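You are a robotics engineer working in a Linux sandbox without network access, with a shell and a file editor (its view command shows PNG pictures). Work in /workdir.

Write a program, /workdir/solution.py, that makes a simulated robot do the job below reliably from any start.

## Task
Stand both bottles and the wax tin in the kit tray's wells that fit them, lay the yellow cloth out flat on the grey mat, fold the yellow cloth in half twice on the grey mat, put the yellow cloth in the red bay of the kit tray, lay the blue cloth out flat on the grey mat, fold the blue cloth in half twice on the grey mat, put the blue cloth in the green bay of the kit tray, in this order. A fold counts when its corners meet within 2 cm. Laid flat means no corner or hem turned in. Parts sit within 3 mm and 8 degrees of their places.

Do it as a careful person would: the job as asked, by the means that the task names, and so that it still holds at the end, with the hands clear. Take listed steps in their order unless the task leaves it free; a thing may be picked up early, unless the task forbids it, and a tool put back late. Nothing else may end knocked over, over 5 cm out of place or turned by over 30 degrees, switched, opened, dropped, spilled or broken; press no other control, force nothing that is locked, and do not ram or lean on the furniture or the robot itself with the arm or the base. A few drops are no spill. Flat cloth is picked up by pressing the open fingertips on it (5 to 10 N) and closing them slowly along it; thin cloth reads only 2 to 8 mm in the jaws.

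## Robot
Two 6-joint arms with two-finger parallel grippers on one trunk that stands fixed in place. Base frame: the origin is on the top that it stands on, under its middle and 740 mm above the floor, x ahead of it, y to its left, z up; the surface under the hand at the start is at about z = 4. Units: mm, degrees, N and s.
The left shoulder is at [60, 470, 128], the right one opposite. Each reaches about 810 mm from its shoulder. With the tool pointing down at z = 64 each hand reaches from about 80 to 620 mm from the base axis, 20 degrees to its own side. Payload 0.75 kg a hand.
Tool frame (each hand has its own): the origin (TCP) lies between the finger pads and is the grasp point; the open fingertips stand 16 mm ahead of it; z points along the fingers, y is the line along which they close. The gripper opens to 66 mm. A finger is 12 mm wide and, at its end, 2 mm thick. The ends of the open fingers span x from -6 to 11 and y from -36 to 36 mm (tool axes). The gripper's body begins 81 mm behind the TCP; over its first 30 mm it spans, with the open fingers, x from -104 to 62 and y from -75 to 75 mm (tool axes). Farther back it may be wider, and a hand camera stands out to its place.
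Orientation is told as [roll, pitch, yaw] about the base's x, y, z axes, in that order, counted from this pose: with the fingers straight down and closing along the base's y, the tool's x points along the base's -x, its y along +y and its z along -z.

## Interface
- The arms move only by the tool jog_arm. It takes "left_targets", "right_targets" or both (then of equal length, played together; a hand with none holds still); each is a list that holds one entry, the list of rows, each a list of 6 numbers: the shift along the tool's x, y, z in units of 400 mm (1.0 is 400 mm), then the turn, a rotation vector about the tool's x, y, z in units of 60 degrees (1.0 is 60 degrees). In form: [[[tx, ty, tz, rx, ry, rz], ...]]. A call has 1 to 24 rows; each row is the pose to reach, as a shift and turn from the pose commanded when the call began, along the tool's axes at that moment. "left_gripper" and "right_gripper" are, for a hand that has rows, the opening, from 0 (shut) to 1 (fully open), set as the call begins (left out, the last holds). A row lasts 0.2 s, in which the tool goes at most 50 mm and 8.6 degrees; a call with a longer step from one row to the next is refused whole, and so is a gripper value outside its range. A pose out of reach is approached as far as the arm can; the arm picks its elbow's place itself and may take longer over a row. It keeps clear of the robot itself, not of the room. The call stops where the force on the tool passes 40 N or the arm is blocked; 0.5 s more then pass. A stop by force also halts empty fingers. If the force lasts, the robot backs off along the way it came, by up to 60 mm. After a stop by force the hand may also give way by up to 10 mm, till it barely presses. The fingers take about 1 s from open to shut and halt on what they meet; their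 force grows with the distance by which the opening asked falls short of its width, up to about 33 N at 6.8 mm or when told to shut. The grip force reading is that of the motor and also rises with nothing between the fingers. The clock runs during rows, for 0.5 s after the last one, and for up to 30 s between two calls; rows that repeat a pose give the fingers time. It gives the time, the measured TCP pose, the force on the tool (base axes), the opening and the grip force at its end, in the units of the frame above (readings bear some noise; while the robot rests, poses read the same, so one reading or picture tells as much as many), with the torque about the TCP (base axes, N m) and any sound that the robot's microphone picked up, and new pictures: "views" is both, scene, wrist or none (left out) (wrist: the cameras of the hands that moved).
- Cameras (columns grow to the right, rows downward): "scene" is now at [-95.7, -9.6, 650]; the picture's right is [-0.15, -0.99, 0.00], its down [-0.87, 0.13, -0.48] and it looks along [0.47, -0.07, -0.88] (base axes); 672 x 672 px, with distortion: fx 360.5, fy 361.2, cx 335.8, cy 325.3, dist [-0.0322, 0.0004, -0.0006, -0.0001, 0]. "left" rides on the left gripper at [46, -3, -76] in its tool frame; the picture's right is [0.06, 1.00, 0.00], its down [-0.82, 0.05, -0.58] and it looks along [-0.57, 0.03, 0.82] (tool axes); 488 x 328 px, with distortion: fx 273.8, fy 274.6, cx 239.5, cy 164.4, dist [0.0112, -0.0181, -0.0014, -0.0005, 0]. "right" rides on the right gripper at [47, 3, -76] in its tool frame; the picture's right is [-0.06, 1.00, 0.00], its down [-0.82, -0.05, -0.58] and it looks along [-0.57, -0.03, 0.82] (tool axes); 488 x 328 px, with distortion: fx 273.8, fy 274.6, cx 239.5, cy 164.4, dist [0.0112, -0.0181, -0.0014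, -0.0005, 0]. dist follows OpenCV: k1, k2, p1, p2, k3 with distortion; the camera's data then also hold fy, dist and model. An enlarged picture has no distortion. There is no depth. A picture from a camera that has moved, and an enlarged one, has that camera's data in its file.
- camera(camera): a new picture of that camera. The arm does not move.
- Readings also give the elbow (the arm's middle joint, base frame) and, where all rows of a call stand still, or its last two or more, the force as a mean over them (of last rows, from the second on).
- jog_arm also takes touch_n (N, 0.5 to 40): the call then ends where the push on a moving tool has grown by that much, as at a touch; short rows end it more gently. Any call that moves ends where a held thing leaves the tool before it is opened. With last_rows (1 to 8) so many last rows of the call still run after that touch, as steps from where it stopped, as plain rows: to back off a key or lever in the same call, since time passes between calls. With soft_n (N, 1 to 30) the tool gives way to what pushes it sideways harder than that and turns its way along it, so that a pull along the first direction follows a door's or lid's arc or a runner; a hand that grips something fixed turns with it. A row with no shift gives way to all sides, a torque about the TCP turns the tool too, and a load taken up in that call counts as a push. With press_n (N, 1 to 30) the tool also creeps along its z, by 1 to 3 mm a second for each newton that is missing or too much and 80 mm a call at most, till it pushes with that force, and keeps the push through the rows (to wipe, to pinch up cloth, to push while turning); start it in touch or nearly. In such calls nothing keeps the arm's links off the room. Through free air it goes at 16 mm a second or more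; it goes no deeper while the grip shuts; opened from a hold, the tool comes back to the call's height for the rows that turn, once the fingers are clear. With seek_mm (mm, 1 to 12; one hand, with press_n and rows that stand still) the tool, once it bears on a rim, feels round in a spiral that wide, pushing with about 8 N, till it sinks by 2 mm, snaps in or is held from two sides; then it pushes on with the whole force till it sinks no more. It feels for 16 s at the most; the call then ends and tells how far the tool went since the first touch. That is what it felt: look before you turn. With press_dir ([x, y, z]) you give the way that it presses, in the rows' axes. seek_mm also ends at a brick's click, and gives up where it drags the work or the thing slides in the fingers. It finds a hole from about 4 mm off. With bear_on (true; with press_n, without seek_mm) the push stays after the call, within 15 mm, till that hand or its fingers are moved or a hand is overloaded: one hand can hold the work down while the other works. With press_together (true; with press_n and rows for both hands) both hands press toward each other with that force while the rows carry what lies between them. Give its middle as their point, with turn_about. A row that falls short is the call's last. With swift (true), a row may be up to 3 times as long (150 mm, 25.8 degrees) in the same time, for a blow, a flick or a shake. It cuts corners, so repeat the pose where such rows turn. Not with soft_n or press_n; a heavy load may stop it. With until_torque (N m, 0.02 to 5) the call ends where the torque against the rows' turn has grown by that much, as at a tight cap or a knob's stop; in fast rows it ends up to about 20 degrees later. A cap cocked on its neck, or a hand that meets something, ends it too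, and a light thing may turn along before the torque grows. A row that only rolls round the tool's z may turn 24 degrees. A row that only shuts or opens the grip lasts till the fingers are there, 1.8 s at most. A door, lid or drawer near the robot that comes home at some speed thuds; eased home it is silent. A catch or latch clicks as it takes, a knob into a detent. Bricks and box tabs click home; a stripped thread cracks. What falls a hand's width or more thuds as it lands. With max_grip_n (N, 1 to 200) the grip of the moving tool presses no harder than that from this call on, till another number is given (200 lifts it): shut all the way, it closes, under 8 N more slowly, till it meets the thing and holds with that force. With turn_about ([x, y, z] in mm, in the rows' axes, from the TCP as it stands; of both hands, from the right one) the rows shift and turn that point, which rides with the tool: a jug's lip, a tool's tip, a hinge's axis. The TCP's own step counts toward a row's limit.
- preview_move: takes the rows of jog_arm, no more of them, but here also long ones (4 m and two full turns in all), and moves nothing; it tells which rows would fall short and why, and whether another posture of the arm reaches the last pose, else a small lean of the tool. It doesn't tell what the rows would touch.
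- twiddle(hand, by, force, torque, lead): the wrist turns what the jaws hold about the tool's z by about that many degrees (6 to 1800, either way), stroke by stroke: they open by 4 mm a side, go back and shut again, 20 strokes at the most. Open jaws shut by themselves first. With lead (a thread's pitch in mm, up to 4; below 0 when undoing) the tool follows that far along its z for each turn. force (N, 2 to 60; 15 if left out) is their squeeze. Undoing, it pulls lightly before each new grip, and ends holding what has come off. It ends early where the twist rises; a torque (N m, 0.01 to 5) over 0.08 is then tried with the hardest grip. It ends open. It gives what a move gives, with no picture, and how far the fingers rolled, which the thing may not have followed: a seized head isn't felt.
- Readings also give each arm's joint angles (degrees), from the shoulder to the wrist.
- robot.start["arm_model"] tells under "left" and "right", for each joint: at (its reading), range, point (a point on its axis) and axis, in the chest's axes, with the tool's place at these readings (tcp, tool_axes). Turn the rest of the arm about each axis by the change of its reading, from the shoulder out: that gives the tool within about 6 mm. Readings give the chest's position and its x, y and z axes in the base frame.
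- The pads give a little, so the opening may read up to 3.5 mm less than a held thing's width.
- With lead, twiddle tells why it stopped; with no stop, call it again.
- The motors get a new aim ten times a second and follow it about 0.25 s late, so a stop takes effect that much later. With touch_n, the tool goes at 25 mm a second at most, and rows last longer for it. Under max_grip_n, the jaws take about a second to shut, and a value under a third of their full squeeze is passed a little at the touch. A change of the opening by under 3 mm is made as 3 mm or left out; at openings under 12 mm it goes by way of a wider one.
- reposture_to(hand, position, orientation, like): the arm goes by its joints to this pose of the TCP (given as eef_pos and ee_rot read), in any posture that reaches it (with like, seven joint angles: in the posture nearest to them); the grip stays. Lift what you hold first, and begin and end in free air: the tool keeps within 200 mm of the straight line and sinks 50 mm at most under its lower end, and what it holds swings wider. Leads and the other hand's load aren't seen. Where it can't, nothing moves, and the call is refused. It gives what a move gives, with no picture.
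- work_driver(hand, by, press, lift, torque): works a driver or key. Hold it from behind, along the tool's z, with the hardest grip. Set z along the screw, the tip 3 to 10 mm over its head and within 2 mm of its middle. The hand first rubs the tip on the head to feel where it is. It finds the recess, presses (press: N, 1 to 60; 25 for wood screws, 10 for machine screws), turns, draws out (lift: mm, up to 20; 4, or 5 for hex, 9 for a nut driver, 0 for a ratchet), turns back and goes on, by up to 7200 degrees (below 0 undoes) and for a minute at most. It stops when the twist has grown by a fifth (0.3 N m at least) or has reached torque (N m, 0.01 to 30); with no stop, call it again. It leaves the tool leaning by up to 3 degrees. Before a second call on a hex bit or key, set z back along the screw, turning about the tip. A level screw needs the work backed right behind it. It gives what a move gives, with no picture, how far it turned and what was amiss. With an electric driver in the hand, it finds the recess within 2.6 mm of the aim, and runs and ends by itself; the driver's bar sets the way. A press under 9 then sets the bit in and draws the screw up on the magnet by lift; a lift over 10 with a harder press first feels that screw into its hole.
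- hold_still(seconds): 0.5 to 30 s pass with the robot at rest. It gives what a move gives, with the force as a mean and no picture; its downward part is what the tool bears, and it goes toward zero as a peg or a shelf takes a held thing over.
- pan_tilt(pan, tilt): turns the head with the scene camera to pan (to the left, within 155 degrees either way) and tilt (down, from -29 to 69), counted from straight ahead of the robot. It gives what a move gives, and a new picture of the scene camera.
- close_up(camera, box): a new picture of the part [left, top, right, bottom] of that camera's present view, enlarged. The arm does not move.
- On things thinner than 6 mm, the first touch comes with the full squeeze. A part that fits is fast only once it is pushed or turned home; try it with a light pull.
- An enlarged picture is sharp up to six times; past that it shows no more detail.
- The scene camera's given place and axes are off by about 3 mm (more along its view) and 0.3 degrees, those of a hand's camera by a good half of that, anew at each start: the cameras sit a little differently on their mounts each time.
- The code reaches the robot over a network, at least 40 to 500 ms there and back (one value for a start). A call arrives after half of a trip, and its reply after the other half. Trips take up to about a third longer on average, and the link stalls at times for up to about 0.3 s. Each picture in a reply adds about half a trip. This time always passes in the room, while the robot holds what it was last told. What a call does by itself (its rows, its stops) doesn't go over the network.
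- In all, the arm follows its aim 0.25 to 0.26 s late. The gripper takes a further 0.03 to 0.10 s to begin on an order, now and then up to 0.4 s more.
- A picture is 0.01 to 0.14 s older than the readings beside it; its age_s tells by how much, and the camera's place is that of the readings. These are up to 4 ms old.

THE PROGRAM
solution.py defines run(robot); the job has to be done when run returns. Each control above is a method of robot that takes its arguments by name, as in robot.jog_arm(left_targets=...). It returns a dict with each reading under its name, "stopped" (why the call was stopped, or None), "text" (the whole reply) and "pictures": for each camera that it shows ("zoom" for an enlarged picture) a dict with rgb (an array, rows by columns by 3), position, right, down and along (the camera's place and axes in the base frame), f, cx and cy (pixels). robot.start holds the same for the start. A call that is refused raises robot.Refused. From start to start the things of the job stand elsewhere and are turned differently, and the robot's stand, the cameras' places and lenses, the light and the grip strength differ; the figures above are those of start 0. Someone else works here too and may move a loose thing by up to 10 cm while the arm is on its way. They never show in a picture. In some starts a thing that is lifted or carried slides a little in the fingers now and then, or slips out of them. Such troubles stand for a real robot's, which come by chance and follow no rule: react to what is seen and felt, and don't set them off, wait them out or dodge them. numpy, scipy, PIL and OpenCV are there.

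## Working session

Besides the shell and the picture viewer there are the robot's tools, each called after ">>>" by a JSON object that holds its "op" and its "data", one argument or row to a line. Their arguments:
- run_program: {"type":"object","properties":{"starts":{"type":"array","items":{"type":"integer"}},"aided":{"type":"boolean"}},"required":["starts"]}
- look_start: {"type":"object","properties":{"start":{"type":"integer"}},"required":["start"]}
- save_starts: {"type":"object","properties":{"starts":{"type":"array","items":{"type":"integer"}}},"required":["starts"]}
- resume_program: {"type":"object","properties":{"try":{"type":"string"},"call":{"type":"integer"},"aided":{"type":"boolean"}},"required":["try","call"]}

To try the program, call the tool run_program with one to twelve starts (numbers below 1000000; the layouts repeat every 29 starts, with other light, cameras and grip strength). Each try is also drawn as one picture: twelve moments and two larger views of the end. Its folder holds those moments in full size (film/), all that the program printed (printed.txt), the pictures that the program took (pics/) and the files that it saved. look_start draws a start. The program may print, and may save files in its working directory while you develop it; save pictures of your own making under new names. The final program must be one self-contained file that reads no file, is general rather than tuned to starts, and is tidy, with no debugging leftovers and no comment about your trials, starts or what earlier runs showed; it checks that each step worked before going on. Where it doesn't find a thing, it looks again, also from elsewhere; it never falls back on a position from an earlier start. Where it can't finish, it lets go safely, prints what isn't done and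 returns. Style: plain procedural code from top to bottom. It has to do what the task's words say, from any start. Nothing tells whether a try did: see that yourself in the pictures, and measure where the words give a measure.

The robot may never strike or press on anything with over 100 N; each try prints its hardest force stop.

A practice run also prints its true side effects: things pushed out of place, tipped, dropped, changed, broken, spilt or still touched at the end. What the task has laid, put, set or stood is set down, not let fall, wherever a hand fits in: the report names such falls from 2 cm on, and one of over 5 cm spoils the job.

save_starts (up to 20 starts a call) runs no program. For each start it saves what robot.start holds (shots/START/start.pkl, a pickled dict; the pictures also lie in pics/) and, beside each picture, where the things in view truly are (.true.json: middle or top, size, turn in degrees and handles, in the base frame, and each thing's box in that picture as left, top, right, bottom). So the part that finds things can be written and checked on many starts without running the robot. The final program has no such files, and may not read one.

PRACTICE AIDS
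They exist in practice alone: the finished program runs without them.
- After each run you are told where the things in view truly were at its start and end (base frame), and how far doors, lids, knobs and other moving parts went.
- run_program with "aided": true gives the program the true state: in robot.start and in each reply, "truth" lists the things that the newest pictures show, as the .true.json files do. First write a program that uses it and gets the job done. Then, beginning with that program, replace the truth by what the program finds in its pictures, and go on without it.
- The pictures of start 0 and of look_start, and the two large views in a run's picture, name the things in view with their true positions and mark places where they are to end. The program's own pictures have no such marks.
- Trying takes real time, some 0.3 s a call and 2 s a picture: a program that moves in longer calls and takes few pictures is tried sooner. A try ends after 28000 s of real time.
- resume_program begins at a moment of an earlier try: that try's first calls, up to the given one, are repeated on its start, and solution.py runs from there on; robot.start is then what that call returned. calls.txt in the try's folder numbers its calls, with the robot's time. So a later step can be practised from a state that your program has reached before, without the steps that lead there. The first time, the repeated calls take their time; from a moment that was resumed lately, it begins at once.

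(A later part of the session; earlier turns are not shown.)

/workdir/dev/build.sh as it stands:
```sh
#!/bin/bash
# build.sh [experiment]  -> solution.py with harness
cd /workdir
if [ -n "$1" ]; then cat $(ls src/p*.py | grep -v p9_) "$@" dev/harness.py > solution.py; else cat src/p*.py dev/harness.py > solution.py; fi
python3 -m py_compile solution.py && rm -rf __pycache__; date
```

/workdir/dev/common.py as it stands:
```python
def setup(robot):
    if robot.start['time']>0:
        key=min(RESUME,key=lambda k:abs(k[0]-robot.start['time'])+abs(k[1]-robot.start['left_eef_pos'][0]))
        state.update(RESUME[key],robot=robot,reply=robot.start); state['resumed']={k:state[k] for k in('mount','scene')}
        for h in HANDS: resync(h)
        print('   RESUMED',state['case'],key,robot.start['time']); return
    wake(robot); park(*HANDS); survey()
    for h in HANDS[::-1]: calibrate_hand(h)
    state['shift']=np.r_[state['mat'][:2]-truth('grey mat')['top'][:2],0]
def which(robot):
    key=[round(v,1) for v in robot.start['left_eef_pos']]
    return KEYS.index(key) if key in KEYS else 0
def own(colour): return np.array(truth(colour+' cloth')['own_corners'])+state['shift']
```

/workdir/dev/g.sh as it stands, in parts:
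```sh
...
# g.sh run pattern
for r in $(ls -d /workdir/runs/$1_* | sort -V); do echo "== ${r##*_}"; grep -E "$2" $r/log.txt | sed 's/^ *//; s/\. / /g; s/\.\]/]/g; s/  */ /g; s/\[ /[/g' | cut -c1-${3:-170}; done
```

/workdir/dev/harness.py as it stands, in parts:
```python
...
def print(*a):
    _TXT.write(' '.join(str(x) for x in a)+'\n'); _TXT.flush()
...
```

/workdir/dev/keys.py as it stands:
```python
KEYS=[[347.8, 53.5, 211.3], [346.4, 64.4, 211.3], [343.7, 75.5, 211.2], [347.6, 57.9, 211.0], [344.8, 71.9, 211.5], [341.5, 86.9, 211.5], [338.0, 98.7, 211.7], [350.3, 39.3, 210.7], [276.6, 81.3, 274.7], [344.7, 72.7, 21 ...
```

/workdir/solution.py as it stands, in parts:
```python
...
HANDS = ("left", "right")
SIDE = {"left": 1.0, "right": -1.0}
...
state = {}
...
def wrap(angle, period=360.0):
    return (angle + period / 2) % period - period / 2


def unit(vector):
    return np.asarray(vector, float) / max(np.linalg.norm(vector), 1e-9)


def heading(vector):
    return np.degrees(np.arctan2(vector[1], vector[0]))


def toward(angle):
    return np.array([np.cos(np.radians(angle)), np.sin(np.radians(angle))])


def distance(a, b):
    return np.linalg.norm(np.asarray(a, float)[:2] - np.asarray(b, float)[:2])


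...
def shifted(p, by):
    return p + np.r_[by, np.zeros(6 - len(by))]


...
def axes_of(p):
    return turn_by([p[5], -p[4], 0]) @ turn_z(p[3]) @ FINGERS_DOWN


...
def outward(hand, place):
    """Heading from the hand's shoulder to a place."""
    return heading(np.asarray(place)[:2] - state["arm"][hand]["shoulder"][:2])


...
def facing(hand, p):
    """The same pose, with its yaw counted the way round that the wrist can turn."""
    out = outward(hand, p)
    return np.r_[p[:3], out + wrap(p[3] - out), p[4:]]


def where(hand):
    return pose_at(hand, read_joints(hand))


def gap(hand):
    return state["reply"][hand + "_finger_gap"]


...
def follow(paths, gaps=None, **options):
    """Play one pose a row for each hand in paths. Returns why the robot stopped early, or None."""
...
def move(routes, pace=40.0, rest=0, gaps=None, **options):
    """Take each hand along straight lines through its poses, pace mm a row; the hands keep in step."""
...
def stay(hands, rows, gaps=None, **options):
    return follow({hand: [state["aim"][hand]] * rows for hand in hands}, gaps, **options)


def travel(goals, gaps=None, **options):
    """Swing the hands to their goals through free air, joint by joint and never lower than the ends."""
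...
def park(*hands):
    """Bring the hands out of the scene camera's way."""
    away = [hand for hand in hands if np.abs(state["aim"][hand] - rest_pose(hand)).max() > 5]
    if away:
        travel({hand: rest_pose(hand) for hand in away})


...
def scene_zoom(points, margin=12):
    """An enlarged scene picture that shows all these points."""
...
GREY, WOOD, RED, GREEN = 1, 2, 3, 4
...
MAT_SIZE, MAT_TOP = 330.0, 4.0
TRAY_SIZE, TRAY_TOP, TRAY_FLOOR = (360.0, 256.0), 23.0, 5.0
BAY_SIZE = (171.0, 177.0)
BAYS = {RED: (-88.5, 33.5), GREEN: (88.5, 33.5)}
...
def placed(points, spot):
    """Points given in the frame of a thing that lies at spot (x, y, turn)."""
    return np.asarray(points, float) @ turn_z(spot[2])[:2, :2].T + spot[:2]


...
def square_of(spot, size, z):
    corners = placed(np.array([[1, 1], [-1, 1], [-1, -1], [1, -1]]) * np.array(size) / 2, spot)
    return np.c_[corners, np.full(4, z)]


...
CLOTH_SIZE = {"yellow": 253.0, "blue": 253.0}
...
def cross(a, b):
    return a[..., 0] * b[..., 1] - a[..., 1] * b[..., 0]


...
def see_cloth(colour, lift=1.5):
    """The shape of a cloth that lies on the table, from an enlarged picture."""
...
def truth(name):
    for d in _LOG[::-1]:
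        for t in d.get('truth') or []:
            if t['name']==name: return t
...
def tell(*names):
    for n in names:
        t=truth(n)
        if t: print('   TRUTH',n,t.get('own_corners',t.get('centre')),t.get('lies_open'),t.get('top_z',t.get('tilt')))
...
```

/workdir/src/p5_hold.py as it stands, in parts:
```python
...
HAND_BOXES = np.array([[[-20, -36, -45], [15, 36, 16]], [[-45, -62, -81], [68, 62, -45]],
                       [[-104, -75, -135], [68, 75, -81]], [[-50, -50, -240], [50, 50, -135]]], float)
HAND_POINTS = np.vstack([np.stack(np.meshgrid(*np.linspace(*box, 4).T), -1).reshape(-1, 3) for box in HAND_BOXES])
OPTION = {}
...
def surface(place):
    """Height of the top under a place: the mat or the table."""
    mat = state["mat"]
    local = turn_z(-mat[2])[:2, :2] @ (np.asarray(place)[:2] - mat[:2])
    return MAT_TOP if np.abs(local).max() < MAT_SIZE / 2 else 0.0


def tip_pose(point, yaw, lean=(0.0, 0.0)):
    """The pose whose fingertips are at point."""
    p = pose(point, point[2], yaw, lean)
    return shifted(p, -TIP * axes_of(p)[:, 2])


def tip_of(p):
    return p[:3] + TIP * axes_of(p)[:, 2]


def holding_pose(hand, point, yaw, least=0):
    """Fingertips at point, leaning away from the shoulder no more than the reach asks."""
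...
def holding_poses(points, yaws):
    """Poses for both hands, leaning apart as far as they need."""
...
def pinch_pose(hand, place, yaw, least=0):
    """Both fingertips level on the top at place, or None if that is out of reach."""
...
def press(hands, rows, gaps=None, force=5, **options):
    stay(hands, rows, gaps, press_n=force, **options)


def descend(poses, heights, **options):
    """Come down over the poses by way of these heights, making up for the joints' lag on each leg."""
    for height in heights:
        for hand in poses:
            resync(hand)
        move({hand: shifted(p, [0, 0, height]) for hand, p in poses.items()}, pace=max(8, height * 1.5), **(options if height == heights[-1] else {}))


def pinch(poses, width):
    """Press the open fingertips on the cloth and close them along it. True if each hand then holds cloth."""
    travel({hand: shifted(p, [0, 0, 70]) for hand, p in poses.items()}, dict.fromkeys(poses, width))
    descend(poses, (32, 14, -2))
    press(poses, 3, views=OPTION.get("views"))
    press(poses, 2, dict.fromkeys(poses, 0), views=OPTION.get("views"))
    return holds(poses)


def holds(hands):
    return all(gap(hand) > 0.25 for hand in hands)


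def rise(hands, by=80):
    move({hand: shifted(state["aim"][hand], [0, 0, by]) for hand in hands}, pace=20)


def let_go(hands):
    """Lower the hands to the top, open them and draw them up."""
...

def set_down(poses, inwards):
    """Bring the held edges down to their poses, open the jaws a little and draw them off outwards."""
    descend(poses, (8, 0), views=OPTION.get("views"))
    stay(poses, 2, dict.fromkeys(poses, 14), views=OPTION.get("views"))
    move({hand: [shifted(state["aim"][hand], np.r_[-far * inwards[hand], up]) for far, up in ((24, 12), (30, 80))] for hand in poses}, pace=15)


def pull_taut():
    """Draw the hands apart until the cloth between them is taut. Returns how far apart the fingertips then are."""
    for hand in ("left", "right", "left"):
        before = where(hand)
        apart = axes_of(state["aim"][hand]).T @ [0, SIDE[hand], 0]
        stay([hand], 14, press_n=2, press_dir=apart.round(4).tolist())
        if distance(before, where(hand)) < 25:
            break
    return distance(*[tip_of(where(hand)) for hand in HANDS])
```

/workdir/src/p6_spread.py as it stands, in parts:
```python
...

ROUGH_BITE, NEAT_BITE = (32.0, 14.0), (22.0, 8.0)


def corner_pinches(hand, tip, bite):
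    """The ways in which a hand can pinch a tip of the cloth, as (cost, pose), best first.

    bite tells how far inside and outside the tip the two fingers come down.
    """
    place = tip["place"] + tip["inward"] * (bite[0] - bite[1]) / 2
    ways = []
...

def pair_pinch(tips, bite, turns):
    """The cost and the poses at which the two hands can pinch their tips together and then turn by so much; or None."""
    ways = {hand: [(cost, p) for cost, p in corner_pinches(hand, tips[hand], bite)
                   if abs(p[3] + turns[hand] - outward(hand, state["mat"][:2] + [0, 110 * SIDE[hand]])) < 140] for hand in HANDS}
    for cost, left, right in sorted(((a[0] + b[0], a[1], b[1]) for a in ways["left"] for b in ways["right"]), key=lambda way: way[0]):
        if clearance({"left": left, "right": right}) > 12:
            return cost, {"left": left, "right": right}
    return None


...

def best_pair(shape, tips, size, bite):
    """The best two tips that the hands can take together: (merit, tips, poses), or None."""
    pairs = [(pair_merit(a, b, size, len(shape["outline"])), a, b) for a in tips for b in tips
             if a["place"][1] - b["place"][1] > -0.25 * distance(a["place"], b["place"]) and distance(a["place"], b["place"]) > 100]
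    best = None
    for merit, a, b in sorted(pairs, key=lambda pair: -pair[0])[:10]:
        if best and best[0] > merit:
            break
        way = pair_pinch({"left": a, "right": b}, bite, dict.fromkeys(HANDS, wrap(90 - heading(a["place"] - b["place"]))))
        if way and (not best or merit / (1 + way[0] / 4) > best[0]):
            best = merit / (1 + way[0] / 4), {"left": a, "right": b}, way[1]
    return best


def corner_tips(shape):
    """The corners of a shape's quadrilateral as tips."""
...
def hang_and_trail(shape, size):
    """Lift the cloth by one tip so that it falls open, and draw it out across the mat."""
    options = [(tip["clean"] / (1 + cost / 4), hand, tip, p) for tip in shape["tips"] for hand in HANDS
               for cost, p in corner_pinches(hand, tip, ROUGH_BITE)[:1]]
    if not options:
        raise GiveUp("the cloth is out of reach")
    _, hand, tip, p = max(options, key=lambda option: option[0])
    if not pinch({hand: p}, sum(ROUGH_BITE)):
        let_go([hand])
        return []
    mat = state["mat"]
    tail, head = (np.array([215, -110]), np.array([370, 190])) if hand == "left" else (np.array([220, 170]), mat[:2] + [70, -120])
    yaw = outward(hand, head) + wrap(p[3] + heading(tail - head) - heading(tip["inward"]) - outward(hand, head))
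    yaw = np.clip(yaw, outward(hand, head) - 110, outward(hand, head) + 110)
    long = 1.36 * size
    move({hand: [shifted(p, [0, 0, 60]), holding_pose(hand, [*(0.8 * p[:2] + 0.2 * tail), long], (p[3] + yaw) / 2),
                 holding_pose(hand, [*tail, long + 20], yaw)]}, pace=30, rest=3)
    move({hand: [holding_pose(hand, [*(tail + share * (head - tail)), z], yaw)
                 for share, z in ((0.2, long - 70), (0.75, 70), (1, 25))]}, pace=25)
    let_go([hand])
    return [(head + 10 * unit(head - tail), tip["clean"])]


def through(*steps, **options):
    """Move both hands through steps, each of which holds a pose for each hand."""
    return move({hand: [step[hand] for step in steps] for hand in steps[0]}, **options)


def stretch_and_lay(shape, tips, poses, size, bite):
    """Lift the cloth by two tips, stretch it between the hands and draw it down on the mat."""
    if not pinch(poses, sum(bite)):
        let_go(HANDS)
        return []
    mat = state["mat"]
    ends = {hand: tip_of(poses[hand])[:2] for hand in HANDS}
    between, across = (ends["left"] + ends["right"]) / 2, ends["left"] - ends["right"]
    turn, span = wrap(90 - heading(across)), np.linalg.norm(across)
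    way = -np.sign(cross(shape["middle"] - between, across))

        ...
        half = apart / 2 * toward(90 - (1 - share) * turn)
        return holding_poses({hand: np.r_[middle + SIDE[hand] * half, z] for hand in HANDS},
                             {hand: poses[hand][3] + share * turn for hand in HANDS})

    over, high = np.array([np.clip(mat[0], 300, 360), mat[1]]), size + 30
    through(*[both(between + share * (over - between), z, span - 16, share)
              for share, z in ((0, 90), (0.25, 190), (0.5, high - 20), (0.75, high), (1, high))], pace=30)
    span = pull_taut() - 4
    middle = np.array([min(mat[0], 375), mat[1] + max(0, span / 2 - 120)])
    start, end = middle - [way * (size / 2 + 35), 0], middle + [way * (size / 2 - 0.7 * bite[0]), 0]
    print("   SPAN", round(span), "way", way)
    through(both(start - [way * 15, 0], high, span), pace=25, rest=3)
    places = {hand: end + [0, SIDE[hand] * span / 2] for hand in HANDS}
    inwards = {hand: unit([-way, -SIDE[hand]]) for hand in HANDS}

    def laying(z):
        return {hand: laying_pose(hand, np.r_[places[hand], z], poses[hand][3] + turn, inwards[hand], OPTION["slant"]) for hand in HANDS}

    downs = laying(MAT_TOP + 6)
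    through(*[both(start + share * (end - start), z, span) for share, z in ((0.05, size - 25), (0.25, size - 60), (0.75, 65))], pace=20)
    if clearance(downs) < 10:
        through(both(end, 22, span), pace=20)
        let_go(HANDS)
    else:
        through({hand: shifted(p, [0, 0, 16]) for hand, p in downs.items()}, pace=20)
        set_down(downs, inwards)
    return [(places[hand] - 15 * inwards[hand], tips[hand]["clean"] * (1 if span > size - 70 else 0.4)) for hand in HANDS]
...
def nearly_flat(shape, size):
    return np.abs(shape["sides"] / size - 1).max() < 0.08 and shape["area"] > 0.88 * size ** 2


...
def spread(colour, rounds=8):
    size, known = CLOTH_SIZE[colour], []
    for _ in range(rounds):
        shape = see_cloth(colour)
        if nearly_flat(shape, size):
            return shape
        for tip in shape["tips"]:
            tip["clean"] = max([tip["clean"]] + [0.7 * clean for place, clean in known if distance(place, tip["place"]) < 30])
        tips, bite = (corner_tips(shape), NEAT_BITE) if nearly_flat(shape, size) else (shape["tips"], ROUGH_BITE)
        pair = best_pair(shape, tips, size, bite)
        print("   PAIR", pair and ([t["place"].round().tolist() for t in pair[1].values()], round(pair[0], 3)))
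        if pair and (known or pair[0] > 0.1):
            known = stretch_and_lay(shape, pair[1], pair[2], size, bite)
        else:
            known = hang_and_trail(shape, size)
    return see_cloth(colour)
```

View /workdir/view/a.png

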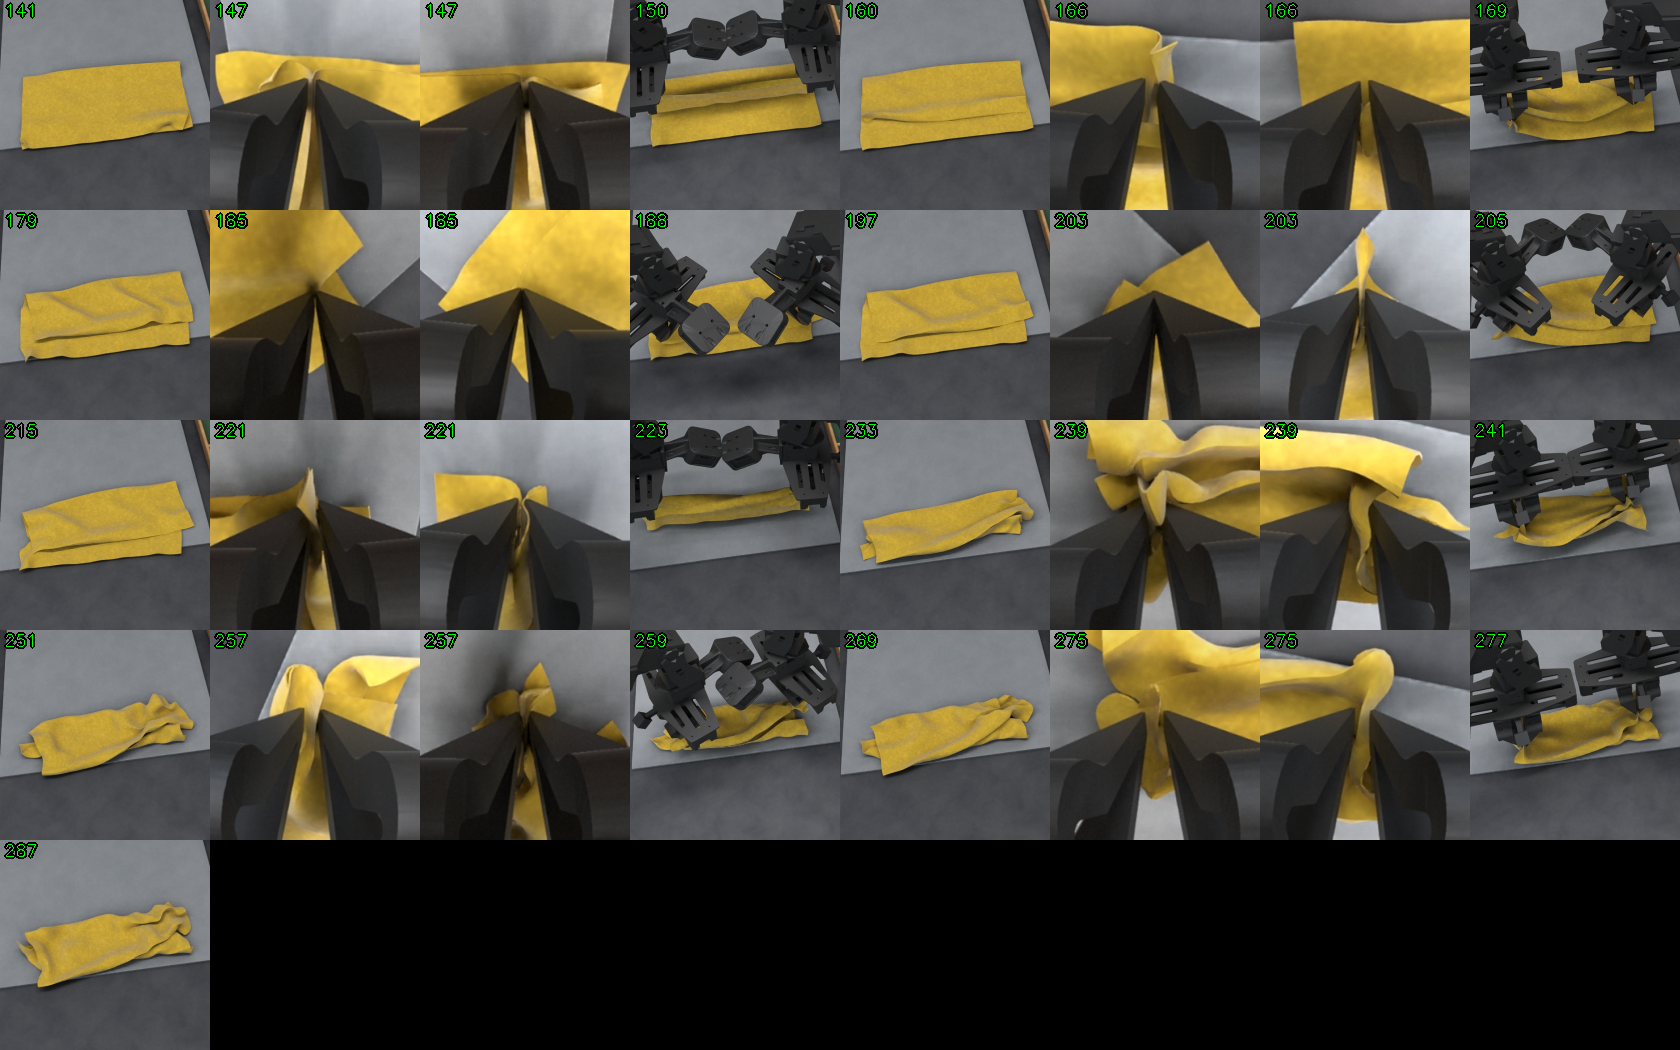

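```bash
cd /workdir; for s in 10 11 12 14; do echo "== $s"; grep -E "layer_trial>press|TRIAL" runs/013_start$s/log.txt | sed 's/layer_trial>press>stay//; s/ w=[0-9]*//; s/right:[0-9]* left:[0-9]*//; s/  */ /g; s/\[ /[/g' | cut -c1-190; done
```

```text
== 10
#117 t=220.8 |l n3 [226.3 117.6 21.8 -135.3 14.3 -14.3] F[-2.3, 4.4, 16.3] g34.7/1.0 |r n3 [229.8 -132.2 22.5 134.8 14.4 13.9] F[0.0, 2.6, 5.9] g34.5/0.1
#118 t=223.0 |l n2 [223.2 117.2 19.7 -135.5 14.2 -14. ] F[-1.1, 2.0, 9.0] g1.2/28.9 |r n2 [228.4 -132.7 21.1 135.1 14.3 14.3] F[-4.2, -4.4, 8.6] g1.4/28.7
 TRIAL roll 20 force 5 edge 0 [(0.9, [2, 46]), (0.9, [40, 45])]
#132 t=244.0 |l n3 [261.3 115.9 21.9 -1. -0. -6.2] F[1.2, -2.2, 10.1] g30.1/0.6 |r n3 [256.1 -131.2 22.9 -0.6 -0.1 6. ] F[-0.8, -0.8, 5.8] g29.9/0.1
#133 t=245.5 |l n2 [265. 114.5 24.9 -0.3 0. -6.9] F[-0.7, 1.3, 6.4] g1.6/28.9 |r n2 [260. -130.1 26. -1.1 0.3 6.6] F[1.9, 1.8, 6.5] g1.8/28.9
 TRIAL roll 6 force 5 edge 1 [(1.6, [2, 53]), (1.8, [45, 45])]
#147 t=266.2 |l n3 [224.4 117.8 19.5 -137.2 8.2 -8.5] F[-3.8, 9.4, 15.5] g33.8/1.7 |r n3 [215.5 -128.2 20.7 131.6 8.8 7.9] F[-2.9, -2.7, 16.7] g34.3/1.5
#148 t=268.4 |l n2 [225. 115.3 20.7 -137. 8.7 -9.1] F[-1.9, -1.0, 10.8] g1.4/28.8 |r n2 [215.5 -126.4 18.5 132.1 9.1 8.2] F[-1.7, -1.0, 9.6] g1.6/28.9
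 TRIAL roll 12 force 5 edge 0 [(1.2, [1, 50]), (1.6, [34, 39])]
#162 t=289.4 |l n3 [257.3 116.2 21.2 -5.1 0.2 -0.4] F[-1.0, 2.1, 12.7] g29.7/0.0 |r n3 [234.6 -129.2 22.4 -4.6 0.2 0.2] F[-2.4, -3.4, 13.7] g29.2/0.1
#163 t=291.2 |l n2 [255.9 112.6 21.4 -5. 0.4 -1. ] F[-2.8, 1.6, 13.7] g1.6/28.8 |r n2 [235.6 -125.9 22.6 -4.4 0.6 1.1] F[-1.0, 0.4, 13.4] g2.1/29.1
 TRIAL roll 0 force 10 edge 1 [(1.6, [1, 42]), (2.1, [39, 40])]
== 11
#117 t=217.0 |l n3 [237.2 123.2 25.5 -133. 14.6 -13.8] F[-3.0, 3.1, 9.4] g33.5/0.1 |r n3 [249.1 -128.9 25.1 137.7 13.6 15.1] F[1.1, 4.4, 5.1] g33.5/0.2
#118 t=218.4 |l n2 [237.4 124.5 22. -133.2 14.4 -13.7] F[-0.3, 0.9, 3.3] g0.0/26.0 |r n2 [248.4 -130.2 22.6 137.4 13.4 14.5] F[-1.4, -0.1, 4.2] g0.0/23.8
 TRIAL roll 20 force 5 edge 0 [(0.0, [5, 13]), (0.0, [6, 7])]
#132 t=238.9 |l n3 [273.5 120. 21.6 1.5 0.2 -6.1] F[-0.6, -0.1, 4.1] g29.9/0.7 |r n3 [281.8 -125.9 21.6 1.8 -0.4 6. ] F[1.2, 1.8, 8.0] g30.2/0.4
#133 t=240.7 |l n2 [275.4 121.9 21.2 1.8 0.5 -6.2] F[-0.9, 4.2, 8.4] g1.1/33.3 |r n2 [280.2 -123.9 25.3 2.1 -0.3 6.6] F[-1.0, 1.3, 8.5] g0.7/33.3
 TRIAL roll 6 force 5 edge 1 [(0.7, [7, 50]), (0.7, [5, 23])]
#147 t=260.7 |l n3 [233.4 121.9 19.3 -131.9 9. -8. ] F[-4.3, 3.4, 17.1] g34.6/1.9 |r n3 [252.2 -123.3 23.4 137.2 8.3 8.9] F[0.0, 1.4, 7.3] g33.8/0.3
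#148 t=262.4 |l n2 [230.4 124.8 20.9 -131.9 8.7 -7.6] F[-1.4, 3.7, 2.6] g1.4/32.4 |r n2 [250.9 -123.3 20.2 137.4 8.2 9. ] F[-2.7, -4.2, 9.8] g0.0/25.7
 TRIAL roll 12 force 5 edge 0 [(1.4, [8, 57]), (0.0, [5, 5])]
#162 t=283.1 |l n3 [253.6 127.7 20.9 2.4 0.1 -0.2] F[-0.1, -0.9, 14.7] g29.9/0.1 |r n3 [259.7 -110.4 21.5 2.5 0.2 0.2] F[0.2, 1.2, 12.0] g29.5/0.0
#163 t=284.9 |l n2 [252.8 125.4 21.3 2.2 0.4 -0.6] F[-1.3, -0.4, 14.8] g1.4/33.1 |r n2 [258.5 -108.5 21.2 2.7 0.3 0.6] F[-1.7, -0.8, 16.0] g1.4/32.4
 TRIAL roll 0 force 10 edge 1 [(1.4, [7, 42]), (1.4, [5, 26])]
== 12
#155 t=321.2 |l n3 [251.6 122. 21.1 -5.6 0.1 -0.3] F[-0.7, 0.6, 14.5] g29.6/0.1 |r n3 [229.4 -116.1 21.2 -5.1 0.1 0.2] F[-1.4, -2.6, 14.0] g29.8/0.1
#156 t=322.8 |l n2 [250.2 120.7 21.2 -5.7 0.1 -0.5] F[-1.8, 0.7, 11.1] g1.6/32.7 |r n2 [229.3 -113.5 21.4 -5.2 0.4 0.8] F[0.2, 1.9, 16.5] g1.4/33.1
 TRIAL roll 0 force 10 edge 1 [(1.6, [15, 37]), (1.4, [1, 51])]
#170 t=342.3 |l n3 [249.6 129.6 24.4 -4.8 -2. -20.1] F[2.2, -3.8, 5.6] g29.3/0.0 |r n3 [227.6 -117.7 24.8 -5. 1.9 19.8] F[-0.3, -3.1, 8.5] g30.4/0.0
#171 t=344.4 |l n2 [249.6 129.3 23.5 -4.9 -2.2 -20.2] F[-2.1, 4.1, 10.3] g1.8/32.8 |r n2 [226.9 -114.9 22.2 -5.1 1.9 20.3] F[-1.9, -4.3, 10.6] g1.6/33.3
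 TRIAL roll 20 force 5 edge 1 [(1.8, [31, 37]), (1.6, [1, 44])]
#185 t=366.1 |l n3 [215.5 125. 21.3 -139. 0.2 -0.3] F[-0.7, 1.1, 5.4] g33.6/0.1 |r n3 [193.4 -107.2 17.3 129.4 0.2 0.3] F[0.2, 0.3, 11.3] g33.4/0.1
#186 t=368.5 |l n2 [215.3 123.5 19.4 -139. 0.2 -0.8] F[-0.8, -0.9, 7.9] g1.4/32.9 |r n2 [193.9 -106.1 17.5 129.4 0.4 0.6] F[1.3, 0.3, 9.7] g1.4/32.6
 TRIAL roll 0 force 5 edge 0 [(1.4, [5, 32]), (1.4, [1, 30])]
#200 t=394.7 |l n3 [235. 124.1 23. -5.5 -0.9 -12.2] F[-3.0, 3.6, 7.7] g30.4/0.1 |r n3 [215.2 -125.3 19.1 -5.5 1.2 12.1] F[-1.1, -4.2, 15.5] g31.0/2.3
#201 t=396.8 |l n2 [234.4 124.8 23.2 -5.5 -1.3 -12. ] F[-1.8, 3.7, 7.2] g3.4/33.4 |r n2 [214.8 -123.4 19.5 -5.1 1.1 12.6] F[-1.7, -2.7, 10.6] g1.6/33.0
 TRIAL roll 12 force 5 edge 1 [(1.7, [30, 39]), (1.4, [1, 32])]
== 14
#125 t=251.6 |l n3 [324. 98.8 23.3 -1.3 -0.6 -11.9] F[2.3, -3.4, 6.2] g30.3/0.1 |r n3 [317.6 -146.4 22.4 -1.4 0.5 12.1] F[0.9, 1.8, 6.3] g29.9/0.0
#126 t=253.9 |l n2 [325.3 99.7 22.7 -1.8 -0.5 -12.2] F[2.0, -0.6, 10.2] g3.7/21.0 |r n2 [318.2 -147. 19.6 -1.5 0.5 12.4] F[-2.6, -3.0, 10.4] g1.2/21.0
 TRIAL roll 12 force 5 edge 1 [(1.9, [38, 38]), (1.0, [13, 16])]
#140 t=277.1 |l n3 [289.2 99.1 22.2 -134.4 4.5 -4.2] F[-2.0, 4.4, 7.3] g34.2/0.9 |r n3 [281. -144.5 20.7 134.2 4.3 4.4] F[-1.2, -2.3, 7.0] g34.3/0.7
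#141 t=278.7 |l n2 [288.3 99. 21.3 -134.6 4.5 -4.1] F[-1.9, 3.0, 6.8] g1.7/20.9 |r n2 [280.7 -144.5 19. 134.1 4.3 4.5] F[0.5, 2.5, 6.6] g0.0/14.6
 TRIAL roll 6 force 5 edge 0 [(1.7, [10, 45]), (0.0, [5, 12])]
#155 t=302.8 |l n3 [276.5 114.6 25.5 -136.8 13.7 -14.9] F[1.1, -4.4, 4.9] g33.3/0.0 |r n3 [269.7 -143.2 24.6 135.8 13.8 14.7] F[-1.6, 1.0, 8.0] g34.0/0.0
#156 t=305.6 |l n2 [276.8 113.3 21.3 -136.6 14. -15.2] F[-1.0, 1.7, 8.8] g1.5/20.4 |r n2 [269.7 -144.3 18.4 135.5 13.8 14.3] F[-1.4, -2.1, 7.5] g0.0/16.8
 TRIAL roll 20 force 5 edge 0 [(1.5, [10, 36]), (0.0, [6, 12])]
#170 t=329.3 |l n3 [313.7 111.7 21.9 -1.4 -0.3 -6.4] F[2.1, -3.8, 6.0] g29.8/0.1 |r n3 [306.1 -139.2 20.7 -1.6 0.1 6.2] F[0.5, 0.4, 10.4] g30.1/0.1
#171 t=331.5 |l n2 [314.3 113.2 21.9 -1.6 -0.4 -6.1] F[-2.9, 3.2, 8.5] g2.6/20.8 |r n2 [308.2 -141.2 21. -1.3 0.2 6.2] F[-1.6, -2.8, 6.8] g3.9/20.5
 TRIAL roll 6 force 5 edge 1 [(1.5, [9, 25]), (0.0, [5, 13])]
```

```bash
cd /workdir; python3 - <<'E'
import cv2,numpy as np
a=cv2.imread('runs/014_start10/pics/150_zoom.png'); b=cv2.imread('runs/014_start10/pics/188_zoom.png'); c=cv2.imread('runs/014_start10/pics/169_zoom.png')
print(a.shape)
cv2.imwrite('view/a.png',cv2.resize(np.clip(np.hstack([a,b,c])*1.8,0,255).astype(np.uint8),None,fx=0.75,fy=0.75,interpolation=cv2.INTER_AREA))
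E
```

```text
(672, 672, 3)
```

View /workdir/view/a.png

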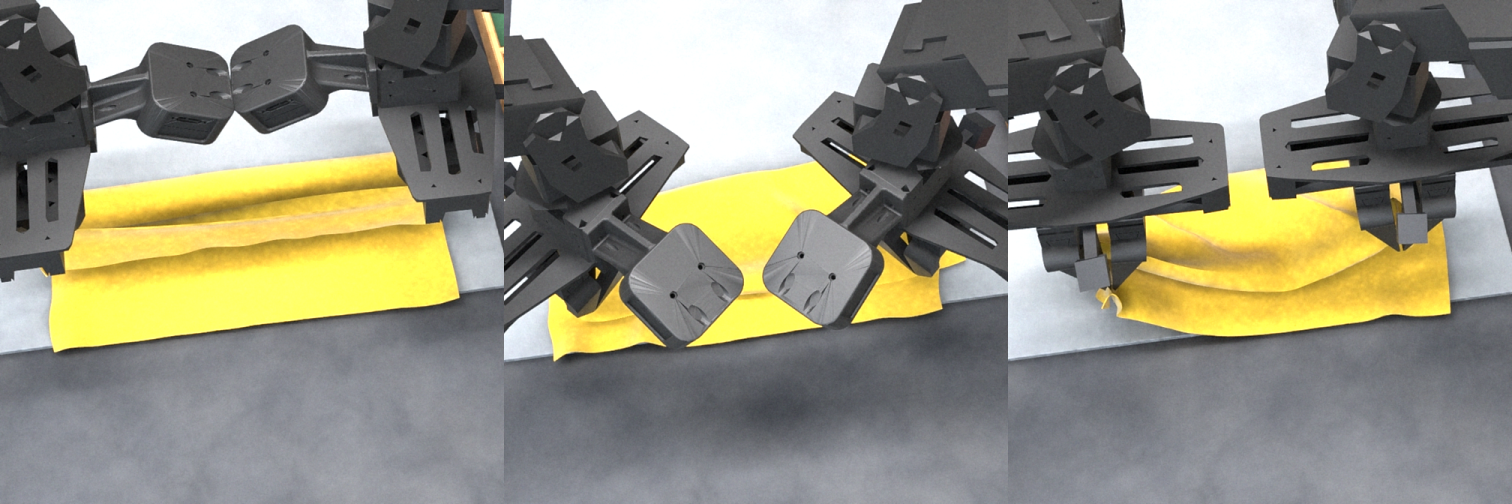

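```bash
cd /workdir; cp -r src dev/src_013; python3 - <<'E'
import re
p='src/p5_hold.py'; s=open(p).read()
s=s.replace('''[[-104, -75, -135], [68, 75, -81]], [[-50, -50, -240], [50, 50, -135]]], float)''','''[[-45, -75, -135], [68, 75, -81]], [[-122, -28, -150], [-45, 28, -81]],
                       [[-50, -50, -240], [50, 50, -135]]], float)''')
a=s.index('def pinch(poses, width)'); b=s.index('def holds')
s=s[:a]+'''def pinch(poses, widths):
    """Press the open fingertips on the cloth and close them along it. True if each hand then holds cloth."""
    travel({hand: shifted(p, [0, 0, 70]) for hand, p in poses.items()}, widths)
    descend(poses, (32, 14, -2))
    press(poses, 3)
    state["pressed"] = {hand: where(hand) for hand in poses}
    press(poses, 2, dict.fromkeys(poses, 0), views=OPTION.get("views"))
    return holds(poses)


'''+s[b:]
a=s.index('def set_down'); b=s.index('def pull_taut')
s=s[:a]+'''def jaw_line(p, inward):
    """The level direction along which the jaws close, counted the way that inward points."""
    line = unit(axes_of(p)[:2, 1])
    return line * np.sign(line @ inward)


def set_down(poses, inwards, stroke=20):
    """Bring the held edges down to their poses, open the jaws a little and stroke the edges flat outwards."""
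    descend(poses, (8, 0))
    stay(poses, 1, dict.fromkeys(poses, 13))
    move({hand: shifted(state["aim"][hand], -stroke * jaw_line(p, inwards[hand])) for hand, p in poses.items()}, pace=7)
    press(poses, 1, force=3, views=OPTION.get("views"))
    rise(poses)


'''+s[b:]
open(p,'w').write(s)

p='src/p6_spread.py'; s=open(p).read()
s=s.replace('''ROUGH_BITE, NEAT_BITE = (32.0, 14.0), (22.0, 8.0)


def corner_pinches(hand, tip, bite):
    """The ways in which a hand can pinch a tip of the cloth, as (cost, pose), best first.

    bite tells how far inside and outside the tip the two fingers come down.
    """
''','''def bite_of(tip):
    """How far inside and outside a tip the two fingers come down."""
    return (24.0, 10.0) if tip["clean"] > 0.45 else (30.0, 14.0)


def corner_pinches(hand, tip):
    """The ways in which a hand can pinch a tip of the cloth, as (cost, pose), best first."""
    bite = bite_of(tip)
''')
s=s.replace('pair_pinch(tips, bite, turns)','pair_pinch(tips, turns)').replace('corner_pinches(hand, tips[hand], bite)','corner_pinches(hand, tips[hand])')
s=s.replace('best_pair(shape, tips, size, bite)','best_pair(shape, tips, size)').replace('"right": b}, bite, dict','"right": b}, dict')
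s=s.replace('corner_pinches(hand, tip, ROUGH_BITE)','corner_pinches(hand, tip)').replace('pinch({hand: p}, sum(ROUGH_BITE))','pinch({hand: p}, {hand: sum(bite_of(tip))})')
s=s.replace('''for share, z in ((0.2, long - 70), (0.75, 70), (1, 25))]}, pace=25)
    let_go([hand])
''','''for share, z in ((0.2, long - 70), (0.75, 70), (1, 25))]}, pace=25)
    set_down({hand: holding_pose(hand, [*head, surface(head) + 5], yaw)}, {hand: unit(tail - head)})
''')
s=s.replace('stretch_and_lay(shape, tips, poses, size, bite)','stretch_and_lay(shape, tips, poses, size)').replace('pinch(poses, sum(bite))','pinch(poses, {hand: sum(bite_of(tips[hand])) for hand in HANDS})')
s=s.replace('''np.array([min(mat[0], 375), mat[1] + max(0, span / 2 - 120)])''','''np.array([min(mat[0], 372), max(np.clip(-35, mat[1] - 22, mat[1] + 22), mat[1] + span / 2 - 135)])''')
s=s.replace('size / 2 - 0.7 * bite[0]','size / 2 - 17').replace('inwards[hand], OPTION["slant"])','inwards[hand], 0)').replace('laying(MAT_TOP + 6)','laying(MAT_TOP + 5)')
s=s.replace('''        tips, bite = (corner_tips(shape), NEAT_BITE) if nearly_flat(shape, size) else (shape["tips"], ROUGH_BITE)
        pair = best_pair(shape, tips, size, bite)''','''        pair = best_pair(shape, shape["tips"], size)''').replace('pair[2], size, bite)','pair[2], size)')
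open(p,'w').write(s)
E
cat > src/p7_fold.py <<'E'


# ---------------------------------------------------------------- folding and stowing a cloth

def swing(start, end, share):
    """The point on a fold's arc."""
    along, up = (1 - np.cos(np.pi * share)) / 2, np.sin(np.pi * share)
    return np.r_[start + along * (end - start), MAT_TOP + 0.42 * distance(start, end) * up]


def edge_at(shape, place, inward):
    """Where the outline crosses the line through place along inward."""
    offset = shape["outline"] - place
    near = (np.abs(cross(inward, offset)) < 6) & (np.abs(offset @ inward) < 30)
    return place + inward * np.median(offset[near] @ inward) if near.any() else place


def fold_across(colour, shape):
    """Lay the far edge on the near one, with both hands."""
    near_left, near_right, far_right, far_left = shape["corners"]
    far, near = unit(far_right - far_left), unit(near_right - near_left)
    inward, back = np.array([far[1], -far[0]]), np.array([-near[1], near[0]])
    depth, outside, aside = 22, 9, 36
    spots = {"left": far_left + aside * far, "right": far_right - aside * far}
    poses = {hand: pinch_pose(hand, edge_at(shape, spots[hand], inward) + inward * (depth - outside) / 2, heading(-far * SIDE[hand])) for hand in HANDS}
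    if not pinch(poses, dict.fromkeys(HANDS, depth + outside)):
        let_go(HANDS)
        return False
    starts = {hand: tip_of(state["pressed"][hand])[:2] + inward * (depth + outside) / 2 for hand in HANDS}
    offsets = {hand: starts[hand] - (far_left + far_right) / 2 for hand in HANDS}
    ends = {hand: (near_left + near_right) / 2 + (offset @ far + OPTION["skew"]) * near + (offset @ inward) * back for hand, offset in offsets.items()}
    arc = [holding_poses({hand: swing(starts[hand], ends[hand], share) for hand in HANDS}, {hand: poses[hand][3] for hand in HANDS})
           for share in (0.12, 0.25, 0.37, 0.5, 0.63, 0.75)]
    downs = {hand: holding_pose(hand, np.r_[ends[hand], MAT_TOP + 7], poses[hand][3]) for hand in HANDS}
    through(*arc, {hand: shifted(p, [0, 0, 20]) for hand, p in downs.items()}, pace=15)
    set_down(downs, dict.fromkeys(HANDS, back))
    return True


def scoop(edges, inwards, roll, depth, mode, force=8, outside=8):
    """Take all layers of an edge."""
    width, poses = depth + outside, {}
    for hand, edge in edges.items():
        place, inward = edge + inwards[hand] * (depth - outside) / 2, inwards[hand]
        yaw = min((heading(inward) + 90, heading(inward) - 90), key=lambda yaw: abs(wrap(yaw - outward(hand, place))))
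        poses[hand] = facing(hand, tip_pose(np.r_[place, MAT_TOP + width / 2 * np.sin(np.radians(roll))], yaw, roll * inward))
    travel({hand: shifted(p, [0, 0, 70]) for hand, p in poses.items()}, dict.fromkeys(poses, width))
    descend(poses, (32, 14, -2))
    press(poses, 3, force=force)
    state["pressed"] = pressed = {hand: where(hand) for hand in poses}
    sink = np.sin(np.radians(roll))
    if mode == "plain":
        press(poses, 2, dict.fromkeys(poses, 0), force=force)
    elif mode == "follow":
        follow({hand: [shifted(state["aim"][hand], np.r_[(width / 2 + 4) * inwards[hand], -sink * width / 2 - 2] * share) for share in (0.7, 1, 1)]
                for hand in poses}, dict.fromkeys(poses, 0), press_n=force)
    elif mode == "staged":
        for opening in ((width + 14) / 2, 14, 0):
            paths = {}
            for hand in poses:
                gone = (where(hand) - pressed[hand])[:2] @ inwards[hand]
                paths[hand] = [shifted(where(hand), np.r_[((width - opening) / 2 - gone + 2) * inwards[hand], -sink * (gap(hand) - opening) / 2 - 1])]
            follow(paths, dict.fromkeys(poses, opening), press_n=force)
    stay(poses, 1, views=OPTION.get("views"))
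    return holds(poses)


def fold_along(colour, shape):
    """Lay the right end of the folded cloth on its left end."""
    near_left, near_right, far_right, far_left = shape["corners"]
    start, end = near_right + 0.42 * (far_right - near_right), near_left + 0.42 * (far_left - near_left)
    way = unit(end - start)
    roll, depth, mode = OPTION["scoop"]
    if not scoop({"right": edge_at(shape, start, way)}, {"right": way}, roll, depth, mode):
        let_go(["right"])
        return False
    held = tip_of(where("right"))[:2]
    depth = (held - start) @ way
    start, end, yaw = held, held + way * (distance(start, end) - 2 * depth), state["aim"]["right"][3]
    arc = [holding_pose("right", swing(start, end, share), yaw) for share in (0.12, 0.25, 0.37, 0.5, 0.63, 0.75)]
    down = holding_pose("right", np.r_[end, MAT_TOP + 10], yaw)
    move({"right": arc[:4]}, pace=15, views="wrist")
    scene_zoom(np.insert(shape["corners"], 2, 0, 1))
    tell(colour + " cloth")
    move({"right": arc[4:] + [shifted(down, [0, 0, 20])]}, pace=15)
    set_down({"right": down}, {"right": -way})
    return True


def stow(colour, shape, felt):
    """Take the folded cloth by its spine and draw it into its bay."""
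    near_left, near_right, far_right, far_left = shape["corners"]
    spine, along = (near_right + far_right) / 2, unit(far_right - near_right)
    inward = np.array([-along[1], along[0]])
    if not scoop({"right": edge_at(shape, spine, inward)}, {"right": inward}, *OPTION["scoop"]):
        let_go(["right"])
        return False
    held, tray = tip_of(where("right"))[:2], state["tray"]
    back = toward(tray[2] + 90)
    end = placed(BAYS[felt], tray) - back * ((shape["corners"].mean(0) - held) @ inward - 4)
    yaw = state["aim"]["right"][3] + wrap(heading(back) - heading(inward))
    if OPTION["lift"]:
        route = [np.r_[held + 10 * inward, 60], np.r_[held + 30 * inward, 150], np.r_[end + 230 * back, 150], np.r_[end + 200 * back, 90]]
    else:
        route = [np.r_[held - 10 * inward, 35]]
    route += [np.r_[end + 170 * back, 48], np.r_[end + 50 * back, 48]]
    down = facing("right", tip_pose(np.r_[end, TRAY_FLOOR + 10], yaw, -15 * back))
    move({"right": [holding_pose("right", point, yaw) for point in route[:-1]]}, pace=20)
    scene_zoom(np.insert([end + 300 * back, end - 50 * back], 2, 0, 1))
    move({"right": [holding_pose("right", route[-1], yaw), shifted(down, [0, 0, 16])]}, pace=20)
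    set_down({"right": down}, {"right": back})
    return True
E
cat > dev/e9.py <<'E'
def pat(hand,tip,kind,miss):
    c,d=tip['place'],tip['inward']
    ways=[pinch_pose(hand,c+d*8,heading(d)+a) for a in (90,-90)]; ways=[p for p in ways if p is not None]
    if not ways: return
    p=min(ways,key=lambda p:abs(p[3]-outward(hand,c)))
    if kind=='out':
        a=shifted(p,np.r_[d*(miss*2+22),12])
        travel({hand:shifted(a,[0,0,60])},{hand:0}); descend({hand:a},(20,0))
        move({hand:[shifted(p,np.r_[d*12,5]),shifted(p,np.r_[-d*5,3])]},pace=7); press([hand],1,force=3,views='wrist')
    else:
        a=shifted(p,d*(miss-2))
        travel({hand:shifted(a,[0,0,60])},{hand:0}); descend({hand:a},(25,10,0)); press([hand],2,force=2)
        move({hand:shifted(state['aim'][hand],d*(miss*1.6+8))},pace=6,press_n=2,views='wrist')
    rise([hand])
def layers(colour,top,place,d):
    c=own(colour); i=[j for j in range(4) if distance(c[j],place)<125]
    t=[j for j in i if j in top]; b=[j for j in i if j not in top]
    return (c[t[0]],c[b[0]]) if t and b else (np.zeros(3),np.zeros(3))
def trial(colour,shape,top,v):
    nl,nr,fr,fl=shape['corners']; d=unit(nr+fr-nl-fl); D={'left':d,'right':-d}
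    E={'left':edge_at(shape,nl+0.42*(fl-nl),d),'right':edge_at(shape,nr+0.42*(fr-nr),-d)}
    before={h:layers(colour,top,E[h],D[h]) for h in HANDS}
    scoop(E,D,*v); at={h:where(h) for h in HANDS}; g={h:gap(h) for h in HANDS}
    move({h:shifted(at[h],np.r_[22*D[h],70]) for h in HANDS},pace=14,views='wrist')
    scene_zoom(np.insert(shape['corners'],2,0,1))
    for h in HANDS:
        t,b=layers(colour,top,E[h],D[h]); t0,b0=before[h]
        print('   TRIAL',colour,*v,h,'over %.0f'%((b0-t0)[:2]@D[h]),'z0 %.0f %.0f'%(t0[2],b0[2]),'went %.0f'%((at[h]-state['pressed'][h])[:2]@D[h]),'at %.0f'%((tip_of(at[h])[:2]-E[h])@D[h]),'gap',g[h],gap(h),'z %.0f %.0f'%(t[2],b[2]),'BOTH' if min(t[2],b[2])>20 else 'TOP' if t[2]>20 else 'NONE')
    downs={h:holding_pose(h,np.r_[tip_of(at[h])[:2],MAT_TOP+7],at[h][3]) for h in HANDS}
    move({h:shifted(downs[h],[0,0,18]) for h in HANDS},pace=14); set_down(downs,D)
def run(robot):
    setup(robot); k=which(robot); colour=('yellow','yellow','blue')[k%3]
    OPTION.update(views='wrist',skew=0,lift=k//3%2,scoop=(6,24,'staged')); print('   CASE',k,colour,OPTION)
    shape=spread(colour,6)
    if not nearly_flat(shape,CLOTH_SIZE[colour]): return
    for i in range(4):
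        for kind in ('out','in','out'):
            tip=corner_tips(shape)[i]; c=own(colour); j=np.argmin([distance(p,tip['place']) for p in c]); miss=shape['missing'][i]
            if miss<10 and (kind=='in' or c[j,2]<12): break
            pat(('left','right','right','left')[i],tip,kind,miss)
            new=see_cloth(colour); c2=own(colour)
            print('   PAT',kind,'corner',i,j,'z',c[j,2],c2[j,2],'miss %.0f %.0f'%(miss,new['missing'][i]),'off %.0f %.0f'%(distance(c[j],shape['corners'][i]),distance(c2[j],new['corners'][i])),'moved',np.linalg.norm(new['corners']-shape['corners'],axis=1).round(),'rag %.0f'%new['ragged'])
            shape=new
    top=list(np.argsort(-own(colour)[:,0])[:2])
    for _ in range(3):
        if fold_across(colour,shape): break
        shape=see_cloth(colour)
    else: return
    V=[(6,24,'staged'),(0,24,'follow'),(12,24,'follow'),(6,34,'staged'),(20,24,'staged'),(6,34,'plain'),(12,34,'follow'),(12,24,'staged')]
    for n in range(4):
        shape=see_cloth(colour,3)
        trial(colour,shape,top,V[(k+2*n+n//2*(k//2%2))%8])
    shape=see_cloth(colour,3)
    if not fold_along(colour,shape): return
    shape=see_cloth(colour,5)
    felt=(RED,GREEN)[k//3%2]
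    stow(colour,shape,felt); park(*HANDS)
    scene_zoom(square_of(np.r_[placed(BAYS[felt],state['tray']),0],BAY_SIZE,5)); c=own(colour)
    print('   STOWED',c.tolist(),max(np.linalg.norm(a-b) for a in c for b in c),truth(colour+' cloth')['lies_open'])
E
cat > dev/check.py <<'E'
import sys,ast,builtins
s=open('/workdir/solution.py').read(); t=ast.parse(s)
names=set(dir(builtins))
for n in ast.walk(t):
    if isinstance(n,(ast.FunctionDef,ast.ClassDef)): names.add(n.name)
    if isinstance(n,ast.Name) and isinstance(n.ctx,ast.Store): names.add(n.id)
    if isinstance(n,ast.arg): names.add(n.arg)
    if isinstance(n,ast.alias): names.add(n.asname or n.name)
    if isinstance(n,ast.ExceptHandler) and n.name: names.add(n.name)
print('undefined:',{n.id for n in ast.walk(t) if isinstance(n,ast.Name)}-names)
F={n.name:n for n in t.body if isinstance(n,ast.FunctionDef)}
for n in ast.walk(t):
    if isinstance(n,ast.Call) and isinstance(n.func,ast.Name) and n.func.id in F and not any(isinstance(a,ast.Starred) for a in n.args):
        a=F[n.func.id].args; k=len(n.args)+sum(kw.arg in [x.arg for x in a.args] for kw in n.keywords)
        if k<len(a.args)-len(a.defaults) or (k>len(a.args) and not a.vararg): print('args:',n.func.id,n.lineno)
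if len(sys.argv)>1:
    used={n.id for n in ast.walk(t) if isinstance(n,ast.Name) and isinstance(n.ctx,ast.Load)}
    print('unused:',[f for f in F if f not in used],[x.id for n in t.body if isinstance(n,ast.Assign) for y in n.targets for x in ast.walk(y) if isinstance(x,ast.Name) and x.id not in used])
E
echo 'python3 dev/check.py' >> dev/build.sh; echo 'RESUME={}' > dev/resume.py; dev/build.sh dev/keys.py dev/resume.py dev/common.py dev/e9.py
```

```text
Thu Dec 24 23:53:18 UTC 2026
undefined: {'NEAT_BITE', 'ROUGH_BITE'}
```

```bash
cd /workdir; grep -n "NEAT_BITE\|ROUGH_BITE\|bite" src/p6_spread.py
```

```text
5:def bite_of(tip):
12:    bite = bite_of(tip)
13:    place = tip["place"] + tip["inward"] * (bite[0] - bite[1]) / 2
74:    if not pinch({hand: p}, {hand: sum(bite_of(tip))}):
97:    if not pinch(poses, {hand: sum(bite_of(tips[hand])) for hand in HANDS}):
158:        tips, bite = (corner_tips(shape), NEAT_BITE) if nearly_flat(shape, size) else (shape["tips"], ROUGH_BITE)
```

```bash
cd /workdir; sed -i '158d' src/p6_spread.py; sed -i 's/pair = best_pair(shape, tips, size)/pair = best_pair(shape, shape["tips"], size)/' src/p6_spread.py; sed -n 150,166p src/p6_spread.py; dev/build.sh dev/keys.py dev/resume.py dev/common.py dev/e9.py
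```

```text
def spread(colour, rounds=8):
    size, known = CLOTH_SIZE[colour], []
    for _ in range(rounds):
        shape = see_cloth(colour)
        if nearly_flat(shape, size):
            return shape
        for tip in shape["tips"]:
            tip["clean"] = max([tip["clean"]] + [0.7 * clean for place, clean in known if distance(place, tip["place"]) < 30])
        pair = best_pair(shape, shape["tips"], size)
        print("   PAIR", pair and ([t["place"].round().tolist() for t in pair[1].values()], round(pair[0], 3)))
        if pair and (known or pair[0] > 0.1):
            known = stretch_and_lay(shape, pair[1], pair[2], size)
        else:
            known = hang_and_trail(shape, size)
    return see_cloth(colour)
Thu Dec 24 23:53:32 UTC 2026
undefined: set()
```

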